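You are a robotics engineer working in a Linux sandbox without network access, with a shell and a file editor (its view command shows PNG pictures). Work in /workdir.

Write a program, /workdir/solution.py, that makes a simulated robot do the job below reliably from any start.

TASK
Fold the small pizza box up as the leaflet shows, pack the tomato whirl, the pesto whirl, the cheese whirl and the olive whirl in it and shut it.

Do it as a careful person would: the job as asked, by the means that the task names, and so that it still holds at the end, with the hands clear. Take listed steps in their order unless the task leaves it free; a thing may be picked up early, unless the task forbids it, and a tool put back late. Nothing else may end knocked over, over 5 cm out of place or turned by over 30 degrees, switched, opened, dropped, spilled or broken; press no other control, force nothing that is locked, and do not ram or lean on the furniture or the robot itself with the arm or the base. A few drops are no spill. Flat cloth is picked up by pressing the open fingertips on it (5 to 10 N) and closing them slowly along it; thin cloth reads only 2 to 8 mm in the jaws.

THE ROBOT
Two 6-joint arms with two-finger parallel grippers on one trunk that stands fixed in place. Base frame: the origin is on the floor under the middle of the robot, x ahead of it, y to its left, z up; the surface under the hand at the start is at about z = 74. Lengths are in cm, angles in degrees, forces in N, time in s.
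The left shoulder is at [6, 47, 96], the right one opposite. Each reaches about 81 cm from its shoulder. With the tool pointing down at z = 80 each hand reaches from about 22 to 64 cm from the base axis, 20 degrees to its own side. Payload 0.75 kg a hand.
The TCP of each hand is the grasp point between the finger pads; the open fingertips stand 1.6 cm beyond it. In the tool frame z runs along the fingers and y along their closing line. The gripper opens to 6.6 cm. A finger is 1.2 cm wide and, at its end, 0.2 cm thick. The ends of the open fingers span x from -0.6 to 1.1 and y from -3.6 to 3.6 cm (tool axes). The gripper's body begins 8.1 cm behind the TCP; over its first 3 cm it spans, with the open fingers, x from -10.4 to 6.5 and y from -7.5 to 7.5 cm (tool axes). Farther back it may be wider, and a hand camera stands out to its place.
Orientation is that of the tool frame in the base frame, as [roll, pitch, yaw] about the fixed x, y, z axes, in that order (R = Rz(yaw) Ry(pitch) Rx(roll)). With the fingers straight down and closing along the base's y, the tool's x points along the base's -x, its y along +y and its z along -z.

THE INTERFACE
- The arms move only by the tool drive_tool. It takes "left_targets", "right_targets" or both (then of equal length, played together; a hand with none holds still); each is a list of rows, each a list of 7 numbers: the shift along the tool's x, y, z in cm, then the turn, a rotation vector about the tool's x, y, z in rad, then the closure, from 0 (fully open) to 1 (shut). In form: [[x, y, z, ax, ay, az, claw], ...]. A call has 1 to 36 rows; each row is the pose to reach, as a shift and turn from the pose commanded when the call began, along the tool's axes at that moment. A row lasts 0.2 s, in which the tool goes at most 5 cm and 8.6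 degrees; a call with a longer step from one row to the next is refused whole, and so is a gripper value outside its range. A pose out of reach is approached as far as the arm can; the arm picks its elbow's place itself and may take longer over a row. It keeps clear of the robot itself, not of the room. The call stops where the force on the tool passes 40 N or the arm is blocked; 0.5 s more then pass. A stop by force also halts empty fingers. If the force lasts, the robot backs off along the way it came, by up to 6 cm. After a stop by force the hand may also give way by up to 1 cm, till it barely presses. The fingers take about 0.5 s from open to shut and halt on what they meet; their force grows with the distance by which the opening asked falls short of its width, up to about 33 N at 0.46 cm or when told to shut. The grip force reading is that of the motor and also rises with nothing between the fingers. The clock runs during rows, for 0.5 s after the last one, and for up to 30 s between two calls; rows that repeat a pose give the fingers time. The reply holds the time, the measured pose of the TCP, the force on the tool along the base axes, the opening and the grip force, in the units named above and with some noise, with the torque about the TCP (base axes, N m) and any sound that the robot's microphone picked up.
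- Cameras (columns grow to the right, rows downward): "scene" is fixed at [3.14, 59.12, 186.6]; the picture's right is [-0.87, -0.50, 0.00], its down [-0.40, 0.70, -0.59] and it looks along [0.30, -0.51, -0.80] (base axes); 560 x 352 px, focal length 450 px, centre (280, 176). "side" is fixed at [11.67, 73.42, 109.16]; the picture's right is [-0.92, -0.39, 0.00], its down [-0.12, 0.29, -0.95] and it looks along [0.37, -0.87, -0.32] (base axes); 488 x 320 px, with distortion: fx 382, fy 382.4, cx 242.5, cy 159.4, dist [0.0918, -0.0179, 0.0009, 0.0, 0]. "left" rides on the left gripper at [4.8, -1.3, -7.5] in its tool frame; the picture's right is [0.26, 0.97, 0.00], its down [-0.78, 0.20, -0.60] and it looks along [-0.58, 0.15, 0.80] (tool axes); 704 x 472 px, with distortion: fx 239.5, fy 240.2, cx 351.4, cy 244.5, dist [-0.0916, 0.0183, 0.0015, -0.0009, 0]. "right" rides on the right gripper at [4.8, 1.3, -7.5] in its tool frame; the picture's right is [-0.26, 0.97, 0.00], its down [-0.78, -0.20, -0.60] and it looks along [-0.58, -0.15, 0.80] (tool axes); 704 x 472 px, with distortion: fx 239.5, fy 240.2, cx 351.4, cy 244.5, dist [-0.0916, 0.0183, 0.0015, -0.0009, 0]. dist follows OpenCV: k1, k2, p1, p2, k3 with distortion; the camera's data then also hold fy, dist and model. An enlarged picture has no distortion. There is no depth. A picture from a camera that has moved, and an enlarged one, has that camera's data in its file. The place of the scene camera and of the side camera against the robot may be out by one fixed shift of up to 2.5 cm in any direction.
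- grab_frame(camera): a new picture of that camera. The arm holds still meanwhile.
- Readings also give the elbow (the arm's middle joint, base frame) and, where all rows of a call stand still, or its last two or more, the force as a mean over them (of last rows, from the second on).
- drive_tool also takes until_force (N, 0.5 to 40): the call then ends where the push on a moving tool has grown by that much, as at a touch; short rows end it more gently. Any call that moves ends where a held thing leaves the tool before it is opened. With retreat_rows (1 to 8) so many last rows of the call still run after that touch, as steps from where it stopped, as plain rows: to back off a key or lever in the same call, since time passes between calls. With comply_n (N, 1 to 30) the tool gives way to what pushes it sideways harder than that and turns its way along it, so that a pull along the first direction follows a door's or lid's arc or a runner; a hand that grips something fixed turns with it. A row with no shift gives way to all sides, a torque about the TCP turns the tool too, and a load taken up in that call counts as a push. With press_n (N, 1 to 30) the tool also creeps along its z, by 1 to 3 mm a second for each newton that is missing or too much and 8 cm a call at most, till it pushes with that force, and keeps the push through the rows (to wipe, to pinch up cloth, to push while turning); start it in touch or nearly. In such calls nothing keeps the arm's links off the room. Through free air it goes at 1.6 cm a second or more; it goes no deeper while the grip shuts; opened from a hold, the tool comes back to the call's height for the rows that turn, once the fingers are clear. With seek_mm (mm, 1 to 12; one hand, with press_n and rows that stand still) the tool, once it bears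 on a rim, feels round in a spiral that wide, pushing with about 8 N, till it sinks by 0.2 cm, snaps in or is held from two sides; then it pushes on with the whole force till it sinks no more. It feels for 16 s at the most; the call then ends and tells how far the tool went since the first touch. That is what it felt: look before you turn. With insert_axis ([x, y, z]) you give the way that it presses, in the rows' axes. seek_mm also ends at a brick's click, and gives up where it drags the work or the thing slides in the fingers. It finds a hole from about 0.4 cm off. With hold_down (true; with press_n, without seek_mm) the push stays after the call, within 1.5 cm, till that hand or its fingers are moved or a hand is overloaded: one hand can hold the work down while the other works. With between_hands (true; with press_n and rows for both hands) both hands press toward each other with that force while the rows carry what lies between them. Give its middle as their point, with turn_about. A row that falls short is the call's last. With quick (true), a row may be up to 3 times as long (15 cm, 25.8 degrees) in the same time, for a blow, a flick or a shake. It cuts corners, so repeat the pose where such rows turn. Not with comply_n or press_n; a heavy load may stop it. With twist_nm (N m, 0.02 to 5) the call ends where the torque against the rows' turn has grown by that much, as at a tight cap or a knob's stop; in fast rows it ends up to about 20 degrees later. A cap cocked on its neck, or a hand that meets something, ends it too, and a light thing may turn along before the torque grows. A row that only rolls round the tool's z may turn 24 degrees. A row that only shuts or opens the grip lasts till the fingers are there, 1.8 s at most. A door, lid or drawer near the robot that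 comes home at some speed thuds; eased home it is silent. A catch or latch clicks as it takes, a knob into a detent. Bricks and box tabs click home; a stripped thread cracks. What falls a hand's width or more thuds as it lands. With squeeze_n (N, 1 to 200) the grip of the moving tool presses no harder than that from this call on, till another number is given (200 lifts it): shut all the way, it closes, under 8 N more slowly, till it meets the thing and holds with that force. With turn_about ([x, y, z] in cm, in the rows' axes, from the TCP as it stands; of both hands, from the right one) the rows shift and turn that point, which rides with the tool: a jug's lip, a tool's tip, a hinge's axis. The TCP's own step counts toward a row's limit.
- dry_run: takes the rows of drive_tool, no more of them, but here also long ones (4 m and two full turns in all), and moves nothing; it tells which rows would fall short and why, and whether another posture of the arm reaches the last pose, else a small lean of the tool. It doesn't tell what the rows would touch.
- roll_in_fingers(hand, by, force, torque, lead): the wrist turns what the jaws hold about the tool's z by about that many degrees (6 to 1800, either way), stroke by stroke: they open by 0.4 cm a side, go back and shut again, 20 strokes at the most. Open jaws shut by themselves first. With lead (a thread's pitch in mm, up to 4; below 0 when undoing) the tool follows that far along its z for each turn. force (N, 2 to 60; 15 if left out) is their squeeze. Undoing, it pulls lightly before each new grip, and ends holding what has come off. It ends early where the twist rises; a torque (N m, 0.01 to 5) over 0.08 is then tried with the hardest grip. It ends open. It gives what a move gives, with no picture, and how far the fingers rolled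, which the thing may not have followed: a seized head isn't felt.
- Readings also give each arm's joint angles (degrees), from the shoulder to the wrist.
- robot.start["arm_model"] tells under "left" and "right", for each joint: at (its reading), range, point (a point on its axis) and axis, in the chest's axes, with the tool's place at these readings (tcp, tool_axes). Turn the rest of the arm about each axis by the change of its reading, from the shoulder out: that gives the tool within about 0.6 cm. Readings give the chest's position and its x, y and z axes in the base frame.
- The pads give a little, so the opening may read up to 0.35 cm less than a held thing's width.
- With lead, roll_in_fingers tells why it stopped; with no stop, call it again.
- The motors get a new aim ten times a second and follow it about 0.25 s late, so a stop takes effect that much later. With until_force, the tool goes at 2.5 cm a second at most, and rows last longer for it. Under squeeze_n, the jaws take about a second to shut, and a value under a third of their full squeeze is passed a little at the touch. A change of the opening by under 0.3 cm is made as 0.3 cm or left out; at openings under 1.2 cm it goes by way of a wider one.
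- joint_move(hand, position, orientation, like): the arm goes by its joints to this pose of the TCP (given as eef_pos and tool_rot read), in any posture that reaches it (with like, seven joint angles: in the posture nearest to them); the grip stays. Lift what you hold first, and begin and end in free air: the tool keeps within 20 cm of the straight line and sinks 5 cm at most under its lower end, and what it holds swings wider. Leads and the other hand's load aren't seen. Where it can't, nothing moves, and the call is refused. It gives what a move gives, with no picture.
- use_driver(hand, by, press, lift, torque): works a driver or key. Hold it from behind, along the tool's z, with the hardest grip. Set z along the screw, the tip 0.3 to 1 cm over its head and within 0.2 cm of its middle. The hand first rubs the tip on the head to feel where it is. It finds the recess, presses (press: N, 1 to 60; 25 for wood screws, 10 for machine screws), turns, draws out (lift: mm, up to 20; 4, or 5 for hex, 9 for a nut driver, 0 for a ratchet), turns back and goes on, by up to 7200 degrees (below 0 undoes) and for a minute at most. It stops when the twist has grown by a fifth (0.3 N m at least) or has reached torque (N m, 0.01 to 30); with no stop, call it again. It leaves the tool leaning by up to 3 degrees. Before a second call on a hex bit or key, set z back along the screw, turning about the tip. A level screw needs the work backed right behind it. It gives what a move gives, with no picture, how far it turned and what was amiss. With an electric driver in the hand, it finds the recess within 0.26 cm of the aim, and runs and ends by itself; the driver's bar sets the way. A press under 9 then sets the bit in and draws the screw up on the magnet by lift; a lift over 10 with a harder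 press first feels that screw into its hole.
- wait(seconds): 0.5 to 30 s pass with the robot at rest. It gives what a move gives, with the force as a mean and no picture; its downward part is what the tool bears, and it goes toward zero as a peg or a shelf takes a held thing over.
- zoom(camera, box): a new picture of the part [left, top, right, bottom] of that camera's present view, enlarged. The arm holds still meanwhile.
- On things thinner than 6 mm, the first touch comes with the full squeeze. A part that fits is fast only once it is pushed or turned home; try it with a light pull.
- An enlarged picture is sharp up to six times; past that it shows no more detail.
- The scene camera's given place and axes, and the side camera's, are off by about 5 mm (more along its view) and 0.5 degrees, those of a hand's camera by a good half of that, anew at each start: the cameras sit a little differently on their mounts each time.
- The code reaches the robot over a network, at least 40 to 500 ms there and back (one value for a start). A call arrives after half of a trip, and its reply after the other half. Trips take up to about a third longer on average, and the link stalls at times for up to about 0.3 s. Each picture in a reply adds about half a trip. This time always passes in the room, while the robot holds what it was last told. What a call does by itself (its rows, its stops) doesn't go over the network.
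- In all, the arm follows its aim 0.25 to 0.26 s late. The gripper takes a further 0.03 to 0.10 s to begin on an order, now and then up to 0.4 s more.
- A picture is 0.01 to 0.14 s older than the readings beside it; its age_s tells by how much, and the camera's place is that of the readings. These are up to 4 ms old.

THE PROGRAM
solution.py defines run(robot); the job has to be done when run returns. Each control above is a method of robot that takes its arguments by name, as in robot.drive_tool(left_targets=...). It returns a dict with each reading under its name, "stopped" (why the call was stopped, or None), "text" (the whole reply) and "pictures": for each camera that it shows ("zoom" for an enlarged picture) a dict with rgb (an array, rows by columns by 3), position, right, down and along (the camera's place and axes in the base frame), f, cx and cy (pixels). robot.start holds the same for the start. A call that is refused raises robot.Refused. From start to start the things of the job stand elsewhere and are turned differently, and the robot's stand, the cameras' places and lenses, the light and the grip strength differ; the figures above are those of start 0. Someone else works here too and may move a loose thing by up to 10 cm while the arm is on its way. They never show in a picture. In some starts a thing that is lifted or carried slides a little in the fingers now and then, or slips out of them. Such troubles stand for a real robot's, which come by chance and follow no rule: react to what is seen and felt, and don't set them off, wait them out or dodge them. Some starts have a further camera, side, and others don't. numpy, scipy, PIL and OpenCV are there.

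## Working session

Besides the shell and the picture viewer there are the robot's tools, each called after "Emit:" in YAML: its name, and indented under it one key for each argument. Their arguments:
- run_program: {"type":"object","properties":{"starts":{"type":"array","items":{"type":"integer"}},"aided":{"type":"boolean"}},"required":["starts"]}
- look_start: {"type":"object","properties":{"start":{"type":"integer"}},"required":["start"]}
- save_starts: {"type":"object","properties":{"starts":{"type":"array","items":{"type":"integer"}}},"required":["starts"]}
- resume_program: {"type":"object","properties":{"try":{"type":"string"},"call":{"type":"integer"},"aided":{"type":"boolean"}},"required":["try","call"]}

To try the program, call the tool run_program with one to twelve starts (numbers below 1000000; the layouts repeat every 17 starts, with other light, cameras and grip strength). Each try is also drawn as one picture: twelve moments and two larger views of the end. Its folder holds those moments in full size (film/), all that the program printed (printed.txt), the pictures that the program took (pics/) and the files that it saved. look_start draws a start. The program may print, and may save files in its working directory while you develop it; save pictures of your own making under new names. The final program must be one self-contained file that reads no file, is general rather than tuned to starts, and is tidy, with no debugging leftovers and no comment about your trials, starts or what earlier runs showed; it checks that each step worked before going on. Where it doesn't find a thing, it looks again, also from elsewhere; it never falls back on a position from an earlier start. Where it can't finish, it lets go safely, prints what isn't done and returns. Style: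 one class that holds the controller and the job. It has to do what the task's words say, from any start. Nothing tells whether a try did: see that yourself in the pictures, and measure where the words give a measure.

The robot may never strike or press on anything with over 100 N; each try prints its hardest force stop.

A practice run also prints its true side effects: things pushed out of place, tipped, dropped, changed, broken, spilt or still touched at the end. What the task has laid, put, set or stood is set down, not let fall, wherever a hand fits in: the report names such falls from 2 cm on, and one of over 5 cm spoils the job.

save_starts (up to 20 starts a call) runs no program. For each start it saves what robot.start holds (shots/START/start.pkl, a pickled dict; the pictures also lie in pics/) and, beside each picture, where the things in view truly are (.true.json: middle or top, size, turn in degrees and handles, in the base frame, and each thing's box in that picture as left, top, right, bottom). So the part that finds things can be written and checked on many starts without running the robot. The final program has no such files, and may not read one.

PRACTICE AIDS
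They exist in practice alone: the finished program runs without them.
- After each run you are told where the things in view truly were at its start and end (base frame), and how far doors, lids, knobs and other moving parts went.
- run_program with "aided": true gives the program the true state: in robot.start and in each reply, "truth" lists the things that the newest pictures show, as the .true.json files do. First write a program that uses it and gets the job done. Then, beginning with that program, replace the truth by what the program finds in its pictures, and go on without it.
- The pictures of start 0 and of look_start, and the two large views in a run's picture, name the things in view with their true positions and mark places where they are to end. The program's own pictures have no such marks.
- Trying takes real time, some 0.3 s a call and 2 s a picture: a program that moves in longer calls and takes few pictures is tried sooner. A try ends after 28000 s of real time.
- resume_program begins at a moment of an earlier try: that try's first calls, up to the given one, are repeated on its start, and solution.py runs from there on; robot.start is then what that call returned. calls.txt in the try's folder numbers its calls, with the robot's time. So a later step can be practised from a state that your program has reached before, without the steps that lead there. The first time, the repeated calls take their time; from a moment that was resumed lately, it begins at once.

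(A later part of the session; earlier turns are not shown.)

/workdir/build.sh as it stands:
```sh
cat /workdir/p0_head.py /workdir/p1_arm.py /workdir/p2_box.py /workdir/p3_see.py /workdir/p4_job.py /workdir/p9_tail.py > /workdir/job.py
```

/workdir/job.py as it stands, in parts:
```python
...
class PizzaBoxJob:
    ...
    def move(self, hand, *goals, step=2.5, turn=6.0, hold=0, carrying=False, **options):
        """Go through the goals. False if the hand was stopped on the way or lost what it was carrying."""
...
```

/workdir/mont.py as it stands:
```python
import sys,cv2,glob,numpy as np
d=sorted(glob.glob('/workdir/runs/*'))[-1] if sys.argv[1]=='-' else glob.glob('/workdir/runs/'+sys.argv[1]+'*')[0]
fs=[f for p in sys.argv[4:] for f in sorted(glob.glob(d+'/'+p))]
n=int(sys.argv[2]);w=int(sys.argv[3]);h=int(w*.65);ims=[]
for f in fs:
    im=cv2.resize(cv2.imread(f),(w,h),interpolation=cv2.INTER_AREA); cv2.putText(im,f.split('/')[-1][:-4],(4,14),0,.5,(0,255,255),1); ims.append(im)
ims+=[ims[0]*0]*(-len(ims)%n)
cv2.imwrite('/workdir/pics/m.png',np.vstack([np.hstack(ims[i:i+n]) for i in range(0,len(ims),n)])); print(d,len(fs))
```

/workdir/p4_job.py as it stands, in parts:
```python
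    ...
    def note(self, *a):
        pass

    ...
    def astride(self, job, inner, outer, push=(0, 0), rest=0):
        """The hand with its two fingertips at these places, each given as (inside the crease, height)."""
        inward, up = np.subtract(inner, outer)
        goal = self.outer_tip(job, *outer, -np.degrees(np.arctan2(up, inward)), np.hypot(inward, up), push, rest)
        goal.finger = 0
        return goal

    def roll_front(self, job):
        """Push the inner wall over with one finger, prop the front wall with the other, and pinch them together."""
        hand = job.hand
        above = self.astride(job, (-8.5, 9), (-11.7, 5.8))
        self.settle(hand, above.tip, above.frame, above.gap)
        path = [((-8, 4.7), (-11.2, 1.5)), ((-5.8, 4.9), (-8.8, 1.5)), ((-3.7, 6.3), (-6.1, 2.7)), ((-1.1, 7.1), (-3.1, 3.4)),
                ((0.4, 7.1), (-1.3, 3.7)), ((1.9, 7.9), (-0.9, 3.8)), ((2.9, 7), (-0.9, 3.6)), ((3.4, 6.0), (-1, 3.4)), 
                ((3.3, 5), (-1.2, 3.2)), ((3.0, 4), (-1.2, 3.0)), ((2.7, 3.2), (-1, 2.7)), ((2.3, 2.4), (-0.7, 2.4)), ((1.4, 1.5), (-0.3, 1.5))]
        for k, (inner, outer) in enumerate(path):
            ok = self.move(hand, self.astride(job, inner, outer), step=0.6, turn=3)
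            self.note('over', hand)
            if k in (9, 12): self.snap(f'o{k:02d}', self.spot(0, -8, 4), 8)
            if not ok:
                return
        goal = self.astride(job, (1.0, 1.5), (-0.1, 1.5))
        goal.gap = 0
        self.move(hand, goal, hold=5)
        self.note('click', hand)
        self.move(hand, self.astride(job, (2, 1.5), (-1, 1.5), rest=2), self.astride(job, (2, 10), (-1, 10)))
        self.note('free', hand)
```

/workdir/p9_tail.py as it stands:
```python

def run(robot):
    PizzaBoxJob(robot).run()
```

```bash
cd /workdir && python3 - <<'E'
s=open('/workdir/p4_job.py').read()
a=s.index("        path = [((-8, 4.7)"); b=s.index("            self.note('over', hand)")
s=s[:a]+'''        path = [((-8, 4.7), (-11.2, 1.5), 0), ((-5.8, 4.9), (-8.8, 1.5), 0), ((-3.7, 6.3), (-6.1, 2.7), 0), ((-1.1, 7.1), (-3.1, 3.4), 0),
                ((0.2, 7.1), (-1.3, 3.7), 0), ((1.6, 9.3), (-0.9, 3.7), 0), ((2.5, 8.45), (-0.9, 3.6), 4), ((3, 7.4), (-0.9, 3.5), 7), 
                ((3.2, 6.3), (-0.9, 3.4), 10), ((3.15, 5.2), (-0.9, 3.2), 13), ((2.8, 4.25), (-0.8, 3), 13), ((2.4, 3.4), (-0.6, 2.7), 10), 
                ((1.9, 2.6), (-0.4, 2.4), 6), ((1.4, 1.5), (-0.2, 1.5), 3)]
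        for k, (inner, outer, press) in enumerate(path):
            ok = self.move(hand, self.astride(job, inner, outer, (0, press)), step=0.6, turn=3)
'''+s[b:]
s=s.replace("if k in (9, 12)","if k in (10, 13)")
open('/workdir/p4_job.py','w').write(s)
E
sh build.sh
```

```text
(no output)
```

Emit:
resume_program:
  try: "042_start7"
  call: 234
  aided: true

```text
start 7: the program ran to its end; ended at 525 s after 23 calls; force stops 0; side effects: none; picture: runs/046_start7/film.png
truly, at the start (base frame, cm): small pizza box middle [41.1, 7.8, 74.1], turned -177.0 degrees; tomato whirl middle [35.7, -35.6, 75.5], turned -81.0 degrees; small pizza box inside top [41.1, 7.7, 74.3], turned -177.0 degrees; pesto whirl middle [37.1, -44.1, 75.5], turned -11.0 degrees; cheese whirl middle [44.2, -34.2, 75.5], turned 59.0 degrees; olive whirl middle [45.6, -42.7, 75.5], turned 129.0 degrees; small pizza box right back ear middle [31.0, -3.9, 74.1], turned to 0.0 degrees (shut 90.0, open 0.0); small pizza box right side middle [30.4, 7.3, 74.1], turned to -0.0 degrees (shut 90.0, open 0.0); small pizza box back wall middle [41.7, -3.4, 74.1], turned to -0.0 degrees (shut 90.0, open 0.0); small pizza box right lid wing middle [32.6, -14.9, 74.1], turned to 0.0 degrees (shut 90.0, open 0.0); small pizza box lid middle [42.2, -14.1, 74.1], turned to 0.0 degrees (shut 90.0, open 0.0); small pizza box right front ear middle [29.8, 18.5, 74.1], turned to -0.0 degrees (shut 90.0, open 0.0); small pizza box left back ear middle [52.4, -2.8, 74.1], turned to 0.0 degrees (shut 90.0, open 0.0); small pizza box front wall middle [40.5, 19.0, 74.1], turned to -0.0 degrees (shut 90.0, open 0.0); small pizza box left side middle [51.8, 8.4, 74.1], turned to -0.0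 degrees (shut 90.0, open 0.0); small baking tray middle [40.7, -39.2, 74.5], turned -81.0 degrees
truly, at the end (base frame, cm): small pizza box middle [38.9, 15.9, 74.2], turned -175.0 degrees; tomato whirl middle [35.7, -35.6, 75.5], turned -81.0 degrees; small pizza box inside top [38.9, 15.7, 74.3], turned -175.0 degrees; pesto whirl middle [37.1, -44.1, 75.5], turned -11.0 degrees; cheese whirl middle [44.2, -34.2, 75.5], turned 59.0 degrees; olive whirl middle [45.6, -42.7, 75.5], turned 129.0 degrees; small pizza box back wall middle [39.9, 4.7, 74.2], turned to -0.0 degrees (shut 90.0, open 0.0); small pizza box inner wall middle [38.0, 25.5, 80.0], turned to 68.2 degrees (shut 90.0, open 0.0); small pizza box wall top middle [37.8, 27.7, 78.5], turned to 31.7 degrees (shut 90.0, open 0.0); small pizza box right back ear middle [31.3, 3.9, 76.6], turned to 0.7 degrees (shut 90.0, open 0.0); small pizza box front wall middle [37.9, 26.1, 76.2], turned to 51.4 degrees (shut 90.0, open 0.0); small pizza box left front ear middle [43.8, 25.3, 77.2], turned to 79.0 degrees (shut 90.0, open 0.0); small pizza box right side middle [30.2, 15.1, 76.7], turned to 77.7 degrees (shut 90.0, open 0.0); small pizza box left back ear middle [48.6, 5.6, 76.6], turned to -0.8 degrees (shut 90.0, open 0.0); small pizza box right front ear middle [32.2, 24.2, 77.3], turned to 77.8 degrees (shut 90.0, open 0.0); small pizza box left side middle [47.5, 16.7, 76.7], turned to 79.3 degrees (shut 90.0, open 0.0)
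truly, parts that move: small pizza box right back ear turns from 90 (shut) to 0 (open) degrees: 0 at the start, 0 to 0.7 on the way, 0.7 at the end; small pizza box right side turns from 90 (shut) to 0 (open) degrees: -0 at the start, -0 to 87.8 on the way, 77.7 at the end; small pizza box back wall turns from 90 (shut) to 0 (open) degrees: -0 at the start, -0 to 0.3 on the way, -0 at the end; small pizza box right lid wing turns from 90 (shut) to 0 (open) degrees: 0 at the start, 0 to 0 on the way, 0 at the end; small pizza box lid turns from 90 (shut) to 0 (open) degrees: 0 at the start, 0 to 0 on the way, 0 at the end; small pizza box right front ear turns from 90 (shut) to 0 (open) degrees: -0 at the start, -0 to 105.7 on the way, 77.8 at the end; small pizza box left back ear turns from 90 (shut) to 0 (open) degrees: 0 at the start, -1 to 0 on the way, -0.8 at the end; small pizza box front wall turns from 90 (shut) to 0 (open) degrees: -0 at the start, -0 to 90.5 on the way, 51.4 at the end
```

```bash
cd /workdir && ./lg 1 190 | sed 's/ at \[[^]]*\]//' | tail -n +6; python3 mont.py - 3 400 'o*.png'
```

```text
   241 over l err [-0.03 -0.05 -0.08] w 3.75/3.7 gf 1 F [-9  4  8] | 38.7,15.5,186  rs=72 rfe=85 fr=77 ls=72 to=41 lfe=85 in=16
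   242 over l err [-0.26 -0.08 -0.14] w 6.2/6.1 gf 1 F [  5   4 -11] | 38.7,15.5,186  rs=72 rfe=86 fr=81 ls=72 to=31 lfe=86 in=13
   243 over l err [-0.04 -0.12 -0.24] w 5.89/5.9 gf 0 F [-2  3 -7] | 38.7,15.5,186  rs=72 rfe=90 fr=82 ls=73 to=42 lfe=90 in=18
   244 over l err [-0.06 -0.05 -0.11] w 5.68/5.5 gf 2 F [-2  2 -3] | 38.7,15.5,186  rs=74 rfe=96 fr=82 ls=75 to=50 lfe=96 in=23
   245 over l err [-0.08  0.26  0.26] w 5.17/5.0 gf 4 F [ 1 -1  3] | 38.7,15.5,186  rs=77 rfe=103 fr=85 ls=77 to=51 lfe=103 in=30
   246 over l err [-0.12  0.35  0.28] w 4.75/4.5 gf 5 F [-6  0 17] | 38.7,15.5,186  rs=82 rfe=106 fr=86 ls=82 to=44 lfe=105 in=53
   247 over l err [ 0.09 -0.   -0.76] w 3.85/3.8 gf 2 F [ 0 -1  6] | 38.7,15.5,186  rs=86 rfe=89 fr=86 ls=86 to=51 lfe=89 in=82
   249 over l err [ 0.29 -0.23 -0.72] w 3.13/3.1 gf 1 F [-8  5  5] | 38.7,15.5,186  rs=87 rfe=89 fr=88 ls=87 to=56 lfe=89 in=94
   250 over l err [ 0.28  0.08 -0.37] w 2.35/2.3 gf 2 F [-11   5   4] | 38.7,15.5,186  rs=87 rfe=90 fr=89 ls=87 to=57 lfe=90 in=100
   !! 251 ['stopped in row 3 (left hand): the held thing left the tool; the commanded pose is now the measured one']
   252 over l err [ 0.23  0.15 -0.26] w 1.58/1.6 gf 3 F [-3  3  6] | 38.7,15.3,186  rs=88 rfe=90 fr=90 ls=88 to=54 lfe=90 in=117
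   254 click l err [ 0.05  0.31 -0.09] w 0.83/0.0 gf 20 F [ 8 -6 -9] | 38.9,14.9,186  rs=88 rfe=90 fr=90 ls=88 to=59 lfe=90 in=121
   255 free l err [-0.07  0.19  0.04] w 3.11/3.0 gf 0 F [-1  2 -8] | 38.9,15.9,185  rs=78 rfe=78 fr=51 ls=79 to=32 lfe=79 in=68
 257 look l FAIL 9/91 s4 box 39.3,15.1,186 err(0.4,-0.8,1) fr=90/51~5 to=92/32~5 in=92/68~5 rs=96/78~5 rfe=89/78~5 ls=91/79~5 lfe=90/79~5
 257 look l FAIL 9/81 s2 box 39.2,15.6,184 err(0.3,-0.3,-1) fr=92/51~5 to=90/32~5 in=90/68~5 rs=96/78~5 rfe=90/78~5 ls=91/79~5 lfe=90/79~5
SAVED front at call 257
/workdir/runs/046_start7 3
```

```bash
cd /workdir
python3 - <<'E'
s=open('/workdir/p4_job.py').read()
s=s.replace('''((2.8, 4.25), (-0.8, 3), 13), ((2.4, 3.4), (-0.6, 2.7), 10), 
                ((1.9, 2.6), (-0.4, 2.4), 6), ((1.4, 1.5), (-0.2, 1.5), 3)]''','''((2.7, 4.5), (-0.8, 3.2), 13), ((2.4, 3.4), (-0.6, 2.9), 10), 
                ((2.0, 2.4), (-0.4, 2.4), 8), ((1.5, 1.5), (-0.2, 1.6), 8), ((1.1, 1.0), (-0.15, 1.1), 8)]''')
s=s.replace("if k in (10, 13)","if k in ()")
a=s.index("        goal = self.astride(job, (1.0, 1.5)")
s=s[:a]+'''        for k in range(3):
            for height, gap, press in ((1.0, 0.7, 8), (0.7, 0.7, 20), (0.7, 1.3, 5), (1.5, 1.3, 0), (1.5, 0.7, 0)):
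                goal = self.astride(job, (0.9, height), (-0.15, height + 0.08), (0, press))
                goal.gap = gap
                self.move(hand, goal, hold=2)
                self.note('click', hand)
        self.move(hand, self.astride(job, (2, 1.5), (-1, 1.5), rest=2), self.astride(job, (2, 10), (-1, 10)))
        self.note('free', hand)
'''
open('/workdir/p4_job.py','w').write(s)
E
sh build.sh
```

```text
(no output)
```

Emit:
resume_program:
  try: "042_start7"
  call: 234
  aided: true

```text
start 7: the program ran to its end; ended at 548 s after 34 calls; force stops 0; side effects: wj box is still touched; picture: runs/047_start7/film.png
truly, at the start (base frame, cm): small pizza box middle [41.1, 7.8, 74.1], turned -177.0 degrees; tomato whirl middle [35.7, -35.6, 75.5], turned -81.0 degrees; small pizza box inside top [41.1, 7.7, 74.3], turned -177.0 degrees; pesto whirl middle [37.1, -44.1, 75.5], turned -11.0 degrees; cheese whirl middle [44.2, -34.2, 75.5], turned 59.0 degrees; olive whirl middle [45.6, -42.7, 75.5], turned 129.0 degrees; small pizza box right back ear middle [31.0, -3.9, 74.1], turned to 0.0 degrees (shut 90.0, open 0.0); small pizza box right side middle [30.4, 7.3, 74.1], turned to -0.0 degrees (shut 90.0, open 0.0); small pizza box back wall middle [41.7, -3.4, 74.1], turned to -0.0 degrees (shut 90.0, open 0.0); small pizza box right lid wing middle [32.6, -14.9, 74.1], turned to 0.0 degrees (shut 90.0, open 0.0); small pizza box lid middle [42.2, -14.1, 74.1], turned to 0.0 degrees (shut 90.0, open 0.0); small pizza box right front ear middle [29.8, 18.5, 74.1], turned to -0.0 degrees (shut 90.0, open 0.0); small pizza box left back ear middle [52.4, -2.8, 74.1], turned to 0.0 degrees (shut 90.0, open 0.0); small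 pizza box front wall middle [40.5, 19.0, 74.1], turned to -0.0 degrees (shut 90.0, open 0.0); small pizza box left side middle [51.8, 8.4, 74.1], turned to -0.0 degrees (shut 90.0, open 0.0); small baking tray middle [40.7, -39.2, 74.5], turned -81.0 degrees
truly, at the end (base frame, cm): small pizza box middle [38.8, 15.4, 74.1], turned -174.0 degrees; tomato whirl middle [35.7, -35.6, 75.5], turned -81.0 degrees; small pizza box inside top [38.8, 15.2, 74.3], turned -174.0 degrees; pesto whirl middle [37.1, -44.1, 75.5], turned -11.0 degrees; cheese whirl middle [44.2, -34.2, 75.5], turned 59.0 degrees; olive whirl middle [45.6, -42.7, 75.5], turned 129.0 degrees; small pizza box back wall middle [39.9, 4.2, 74.2], turned to 0.3 degrees (shut 90.0, open 0.0); small pizza box inner wall middle [37.9, 24.9, 79.8], turned to 71.6 degrees (shut 90.0, open 0.0); small pizza box wall top middle [37.6, 27.2, 78.5], turned to 33.7 degrees (shut 90.0, open 0.0); small pizza box front wall middle [37.8, 25.6, 76.2], turned to 52.0 degrees (shut 90.0, open 0.0); small pizza box right side middle [30.1, 14.6, 76.7], turned to 77.8 degrees (shut 90.0, open 0.0); small pizza box left front ear middle [43.7, 24.8, 77.2], turned to 79.2 degrees (shut 90.0, open 0.0); small pizza box right back ear middle [31.2, 3.5, 76.6], turned to 0.5 degrees (shut 90.0, open 0.0); small pizza box left side middle [47.4, 16.3, 76.7], turned to 79.3 degrees (shut 90.0, open 0.0); small pizza box right front ear middle [32.1, 23.7, 77.2], turned to 78.1 degrees (shut 90.0, open 0.0); small pizza box left back ear middle [48.5, 5.1, 76.6], turned to -1.0 degrees (shut 90.0, open 0.0)
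truly, parts that move: small pizza box right back ear turns from 90 (shut) to 0 (open) degrees: 0 at the start, 0 to 0.5 on the way, 0.5 at the end; small pizza box right side turns from 90 (shut) to 0 (open) degrees: -0 at the start, -0 to 88.7 on the way, 77.8 at the end; small pizza box back wall turns from 90 (shut) to 0 (open) degrees: -0 at the start, -0 to 0.4 on the way, 0.3 at the end; small pizza box right lid wing turns from 90 (shut) to 0 (open) degrees: 0 at the start, 0 to 0 on the way, 0 at the end; small pizza box lid turns from 90 (shut) to 0 (open) degrees: 0 at the start, 0 to 0 on the way, 0 at the end; small pizza box right front ear turns from 90 (shut) to 0 (open) degrees: -0 at the start, -0 to 106.2 on the way, 78.1 at the end; small pizza box left back ear turns from 90 (shut) to 0 (open) degrees: 0 at the start, -1 to 0 on the way, -1 at the end; small pizza box front wall turns from 90 (shut) to 0 (open) degrees: -0 at the start, -0 to 90.6 on the way, 52 at the end
```

```bash
cd /workdir && ./lg 1 190 | sed 's/ at \[[^]]*\]//; s/ ls=[0-9]*//; s/ lfe=[0-9]*//' | tail -n +11
```

```text
   245 over l err [-0.07  0.4   0.28] w 4.8/4.5 gf 6 F [-6 -2 17] | 38.7,15.5,186  rs=82 rfe=106 fr=86 to=46 in=52
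   246 over l err [-0.03 -0.03 -0.6 ] w 3.87/3.7 gf 2 F [ 5 -3  8] | 38.7,15.5,186  rs=88 rfe=89 fr=83 to=50 in=78
   247 over l err [ 0.32 -0.19 -0.73] w 3.13/3.0 gf 1 F [-9  6  6] | 38.7,15.5,186  rs=89 rfe=89 fr=87 to=58 in=91
   248 over l err [ 0.26 -0.09 -0.59] w 2.46/2.4 gf 1 F [-10   6   4] | 38.7,15.5,186  rs=89 rfe=90 fr=88 to=58 in=101
   249 over l err [ 0.31 -0.2  -0.67] w 1.78/1.7 gf 1 F [-6  4  3] | 38.7,15.5,186  rs=88 rfe=90 fr=90 to=57 in=114
   250 over l err [ 0.39 -0.18 -0.65] w 1.16/1.3 gf 3 F [-7  5  6] | 38.7,15.5,186  rs=88 rfe=90 fr=90 to=58 in=120
   251 click l err [ 0.4  -0.2  -0.69] w 0.9/0.7 gf 9 F [ 5 -5  1] | 38.7,15.5,186  rs=88 rfe=90 fr=90 to=60 in=120
   252 click l err [ 0.35 -0.14 -0.46] w 0.91/0.7 gf 10 F [ 2 -2 29] | 38.7,15.5,186  rs=88 rfe=90 fr=90 to=60 in=119
   253 click l err [ 0.06 -0.05 -0.21] w 1.2/1.3 gf 6 F [ 0  2 -6] | 38.7,15.5,186  rs=88 rfe=90 fr=90 to=55 in=121
   254 click l err [ 0.07 -0.16 -0.25] w 0.97/1.3 gf 16 F [ 0  2 -9] | 38.7,15.4,186  rs=88 rfe=90 fr=91 to=56 in=123
   255 click l err [-0.02 -0.1  -0.08] w 0.91/0.7 gf 13 F [-2  3 -3] | 38.8,15.4,186  rs=88 rfe=90 fr=90 to=59 in=121
   256 click l err [-0.05 -0.08  0.05] w 0.91/0.7 gf 14 F [ 1  1 19] | 38.8,15.4,186  rs=88 rfe=90 fr=90 to=60 in=119
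   257 click l err [-0.01 -0.14 -0.44] w 0.89/0.7 gf 10 F [ 6 -3 19] | 38.8,15.4,186  rs=88 rfe=90 fr=90 to=61 in=119
   258 click l err [ 0.12 -0.   -0.37] w 1.35/1.3 gf 1 F [-3  0 -2] | 38.8,15.4,186  rs=88 rfe=90 fr=90 to=56 in=119
   259 click l err [ 0.25  0.02 -0.33] w 1.37/1.3 gf 3 F [  1  -2 -12] | 38.7,15.4,186  rs=88 rfe=90 fr=90 to=54 in=120
   260 click l err [ 0.14 -0.09 -0.22] w 0.91/0.7 gf 13 F [  1   1 -11] | 38.8,15.4,186  rs=88 rfe=90 fr=90 to=59 in=121
   261 click l err [ 0.1  -0.08  0.01] w 0.9/0.7 gf 13 F [-8  6 17] | 38.8,15.4,186  rs=88 rfe=90 fr=90 to=60 in=119
   262 click l err [ 0.19 -0.14 -0.47] w 0.89/0.7 gf 13 F [ 2  0 20] | 38.8,15.4,186  rs=88 rfe=90 fr=90 to=61 in=119
   263 click l err [ 0.11  0.05 -0.33] w 1.35/1.3 gf 1 F [-4  1 -1] | 38.8,15.4,186  rs=88 rfe=90 fr=90 to=56 in=118
   264 click l err [ 0.06  0.04 -0.3 ] w 1.35/1.3 gf 2 F [ -1   0 -11] | 38.8,15.4,186  rs=88 rfe=90 fr=90 to=54 in=120
   265 click l err [ 0.06 -0.13 -0.22] w 0.9/0.7 gf 13 F [ -2   2 -11] | 38.8,15.4,186  rs=88 rfe=90 fr=90 to=59 in=121
   266 free l err [-0.02 -0.05  0.05] w 3.0/3.0 gf 0 F [-2  1 -8] | 38.8,15.4,186  rs=78 rfe=78 fr=52 to=34 in=72
 268 look l FAIL 1/68 s20 box 38.7,14.9,186 err(-0.1,-0.5,0) fr=96/52~5 to=90/34~5 in=90/72~5 rs=90/78~5 rfe=90/78~5/79~5/79~5
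 268 look l FAIL 9/67 s1 box 36.4,14.5,187 err(-2.4,-0.9,1) fr=91/52~5 to=90/34~5 in=90/72~5 rs=90/78~5 rfe=95/78~5/79~5/79~5
SAVED front at call 268
```

```bash
cd /workdir && ls && cat p0_head.py
```

```text
__pycache__
build.sh
dev.py
job.py
lg
mont.py
old
outl.npy
p0_head.py
p1_arm.py
p2_box.py
p3_see.py
p4_job.py
p9_tail.py
pics
runs
shots
solution.py
start0
t1.py
t2.py
"""Fold the small pizza box as its leaflet shows, pack the four whirls in it and shut it.

Lengths are in cm, angles in degrees and forces in N. The box frame has its origin under the
middle of the base, x toward the right side wall, y toward the lid and z up.
"""
import re
from types import SimpleNamespace

import cv2
import numpy as np
from scipy.spatial.transform import Rotation

HANDS = ("left", "right")
UP = np.array([0.0, 0.0, 1.0])
DOWN = np.diag([-1.0, 1.0, -1.0])

# The gripper and the arm.
OPEN = 6.6
TIP = np.array([0.3, 0.0, 1.6])
FINGER = np.array([[1.56, 1.37, -1.4], [0.99, -0.02, 1.6], [-0.01, -0.03, 1.6], [-1.04, 0.23, -1.4]])
JOINTS = [0, 1, 3, 4, 5, 6]
STICTION = np.array([0.16, 1.08, 0.5, 0.18, 0.28, 0.2])
WEIGHT, WEIGHT_BEHIND = 9.5, 18.4
STIFFNESS = np.array([230.0, 205.0, 300.0, 36.0, 108.0, 36.0])

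# The blank: name, parent, a point of the crease, the way out from it, and the right half's outline.
CARD = 0.3
SPINE = [
    ("base", None, (0, 0), (0, 1), [(8.15, -8.65), (8.15, 8.65)]),
    ("front", "base", (0, -8.65), (0, -1), [(8.3, -8.65), (8.3, -13.75)]),
    ("top", "front", (0, -13.75), (0, -1), [(7.9, -13.75), (7.9, -14.5)]),
    ("inner", "top", (0, -14.5), (0, -1),
     [(7.9, -14.5), (7.6, -19.5), (6.2, -19.5), (6.1, -19.8), (2.9, -19.8), (2.8, -19.5)]),
    ("back", "base", (0, 8.65), (0, 1), [(8.15, 8.65), (8.15, 13.75)]),
    ("lid", "back", (0, 13.75), (0, 1), [(7.7, 13.75), (7.7, 14.35), (7.7, 29.3), (7.7, 30.05)]),
    ("flap", "lid", (0, 30.05), (0, 1), [(7.15, 30.05), (6.05, 34.35)]),
]
PAIRS = [
    ("side", "base", (8.15, 0), (1, 0), [(8.15, -8.33), (13.25, -8.33), (13.25, 8.33), (8.15, 8.33)]),
    ("front ear", "side", (10.8, -8.33), (0, -1),
     [(8.44, -8.33), (13.1, -8.33), (13.1, -12.4), (12.1, -14.35), (8.44, -14.35)]),
    ("back ear", "side", (10.8, 8.33), (0, 1),
     [(8.44, 8.33), (13.1, 8.33), (13.1, 12.15), (12.1, 14.15), (8.44, 14.15)]),
    ("wing", "lid", (7.7, 22), (1, 0),
     [(7.7, 14.35), (8.7, 14.6), (9.6, 15.35), (10.8, 16.8), (12, 19.1), (12, 27.75), (7.7, 29.3)]),
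]
SLOT = [(2.65, -8.33), (6.35, -8.33), (6.35, -7.87), (2.65, -7.87)]
SIDES = {"right": 1, "left": -1}

# What is estimated: each arm's joint offsets, the box's place and turn, and the angle of each crease.
OFFSETS = {"left": slice(0, 6), "right": slice(6, 12)}
PLACE, TURN, FOLDS = slice(12, 15), slice(15, 18), slice(18, 33)


class Stuck(Exception):
    """A step could not be done."""


class PizzaBoxJob:
    def __init__(self, robot):
        self.robot = robot
        self.reading = robot.start
        self.random = np.random.default_rng(0)
        self.state = np.zeros(FOLDS.stop)
        self.state[PLACE] = 40, 10, 74
        self.spread = np.diag(np.r_[[1.5, 1.5, 1.5, 2.5, 3, 3.5] * 2, 30, 30, 0.3, 0.1, 0.1, 90, [0.2] * 15] ** 2)
        self.build_blank()
        self.arms = {hand: self.build_arm(hand) for hand in HANDS}
        for hand in HANDS:
            self.resume(hand)

    # ------------------------------------------------------------------ geometry

    @staticmethod
    def rot(axis, degrees=1.0):
        return cv2.Rodrigues(np.radians(np.asarray(axis, float) * degrees))[0]

    @staticmethod
    def rotvec(matrix):
        return Rotation.from_matrix(matrix).as_rotvec(degrees=True)

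    @staticmethod
    def unit(vector):
        return vector / (np.linalg.norm(vector, axis=-1, keepdims=True) + 1e-9)

    @staticmethod
    def wrap(degrees):
        return (degrees + 180) % 360 - 180

    def pointing(self, yaw, lean=0.0, toward=0.0):
        """Fingers down and turned by yaw, then leant so that the tips point toward an azimuth."""
        return self.rot(self.rot(UP, toward) @ [0, -1, 0], lean) @ self.rot(UP, yaw) @ DOWN
```

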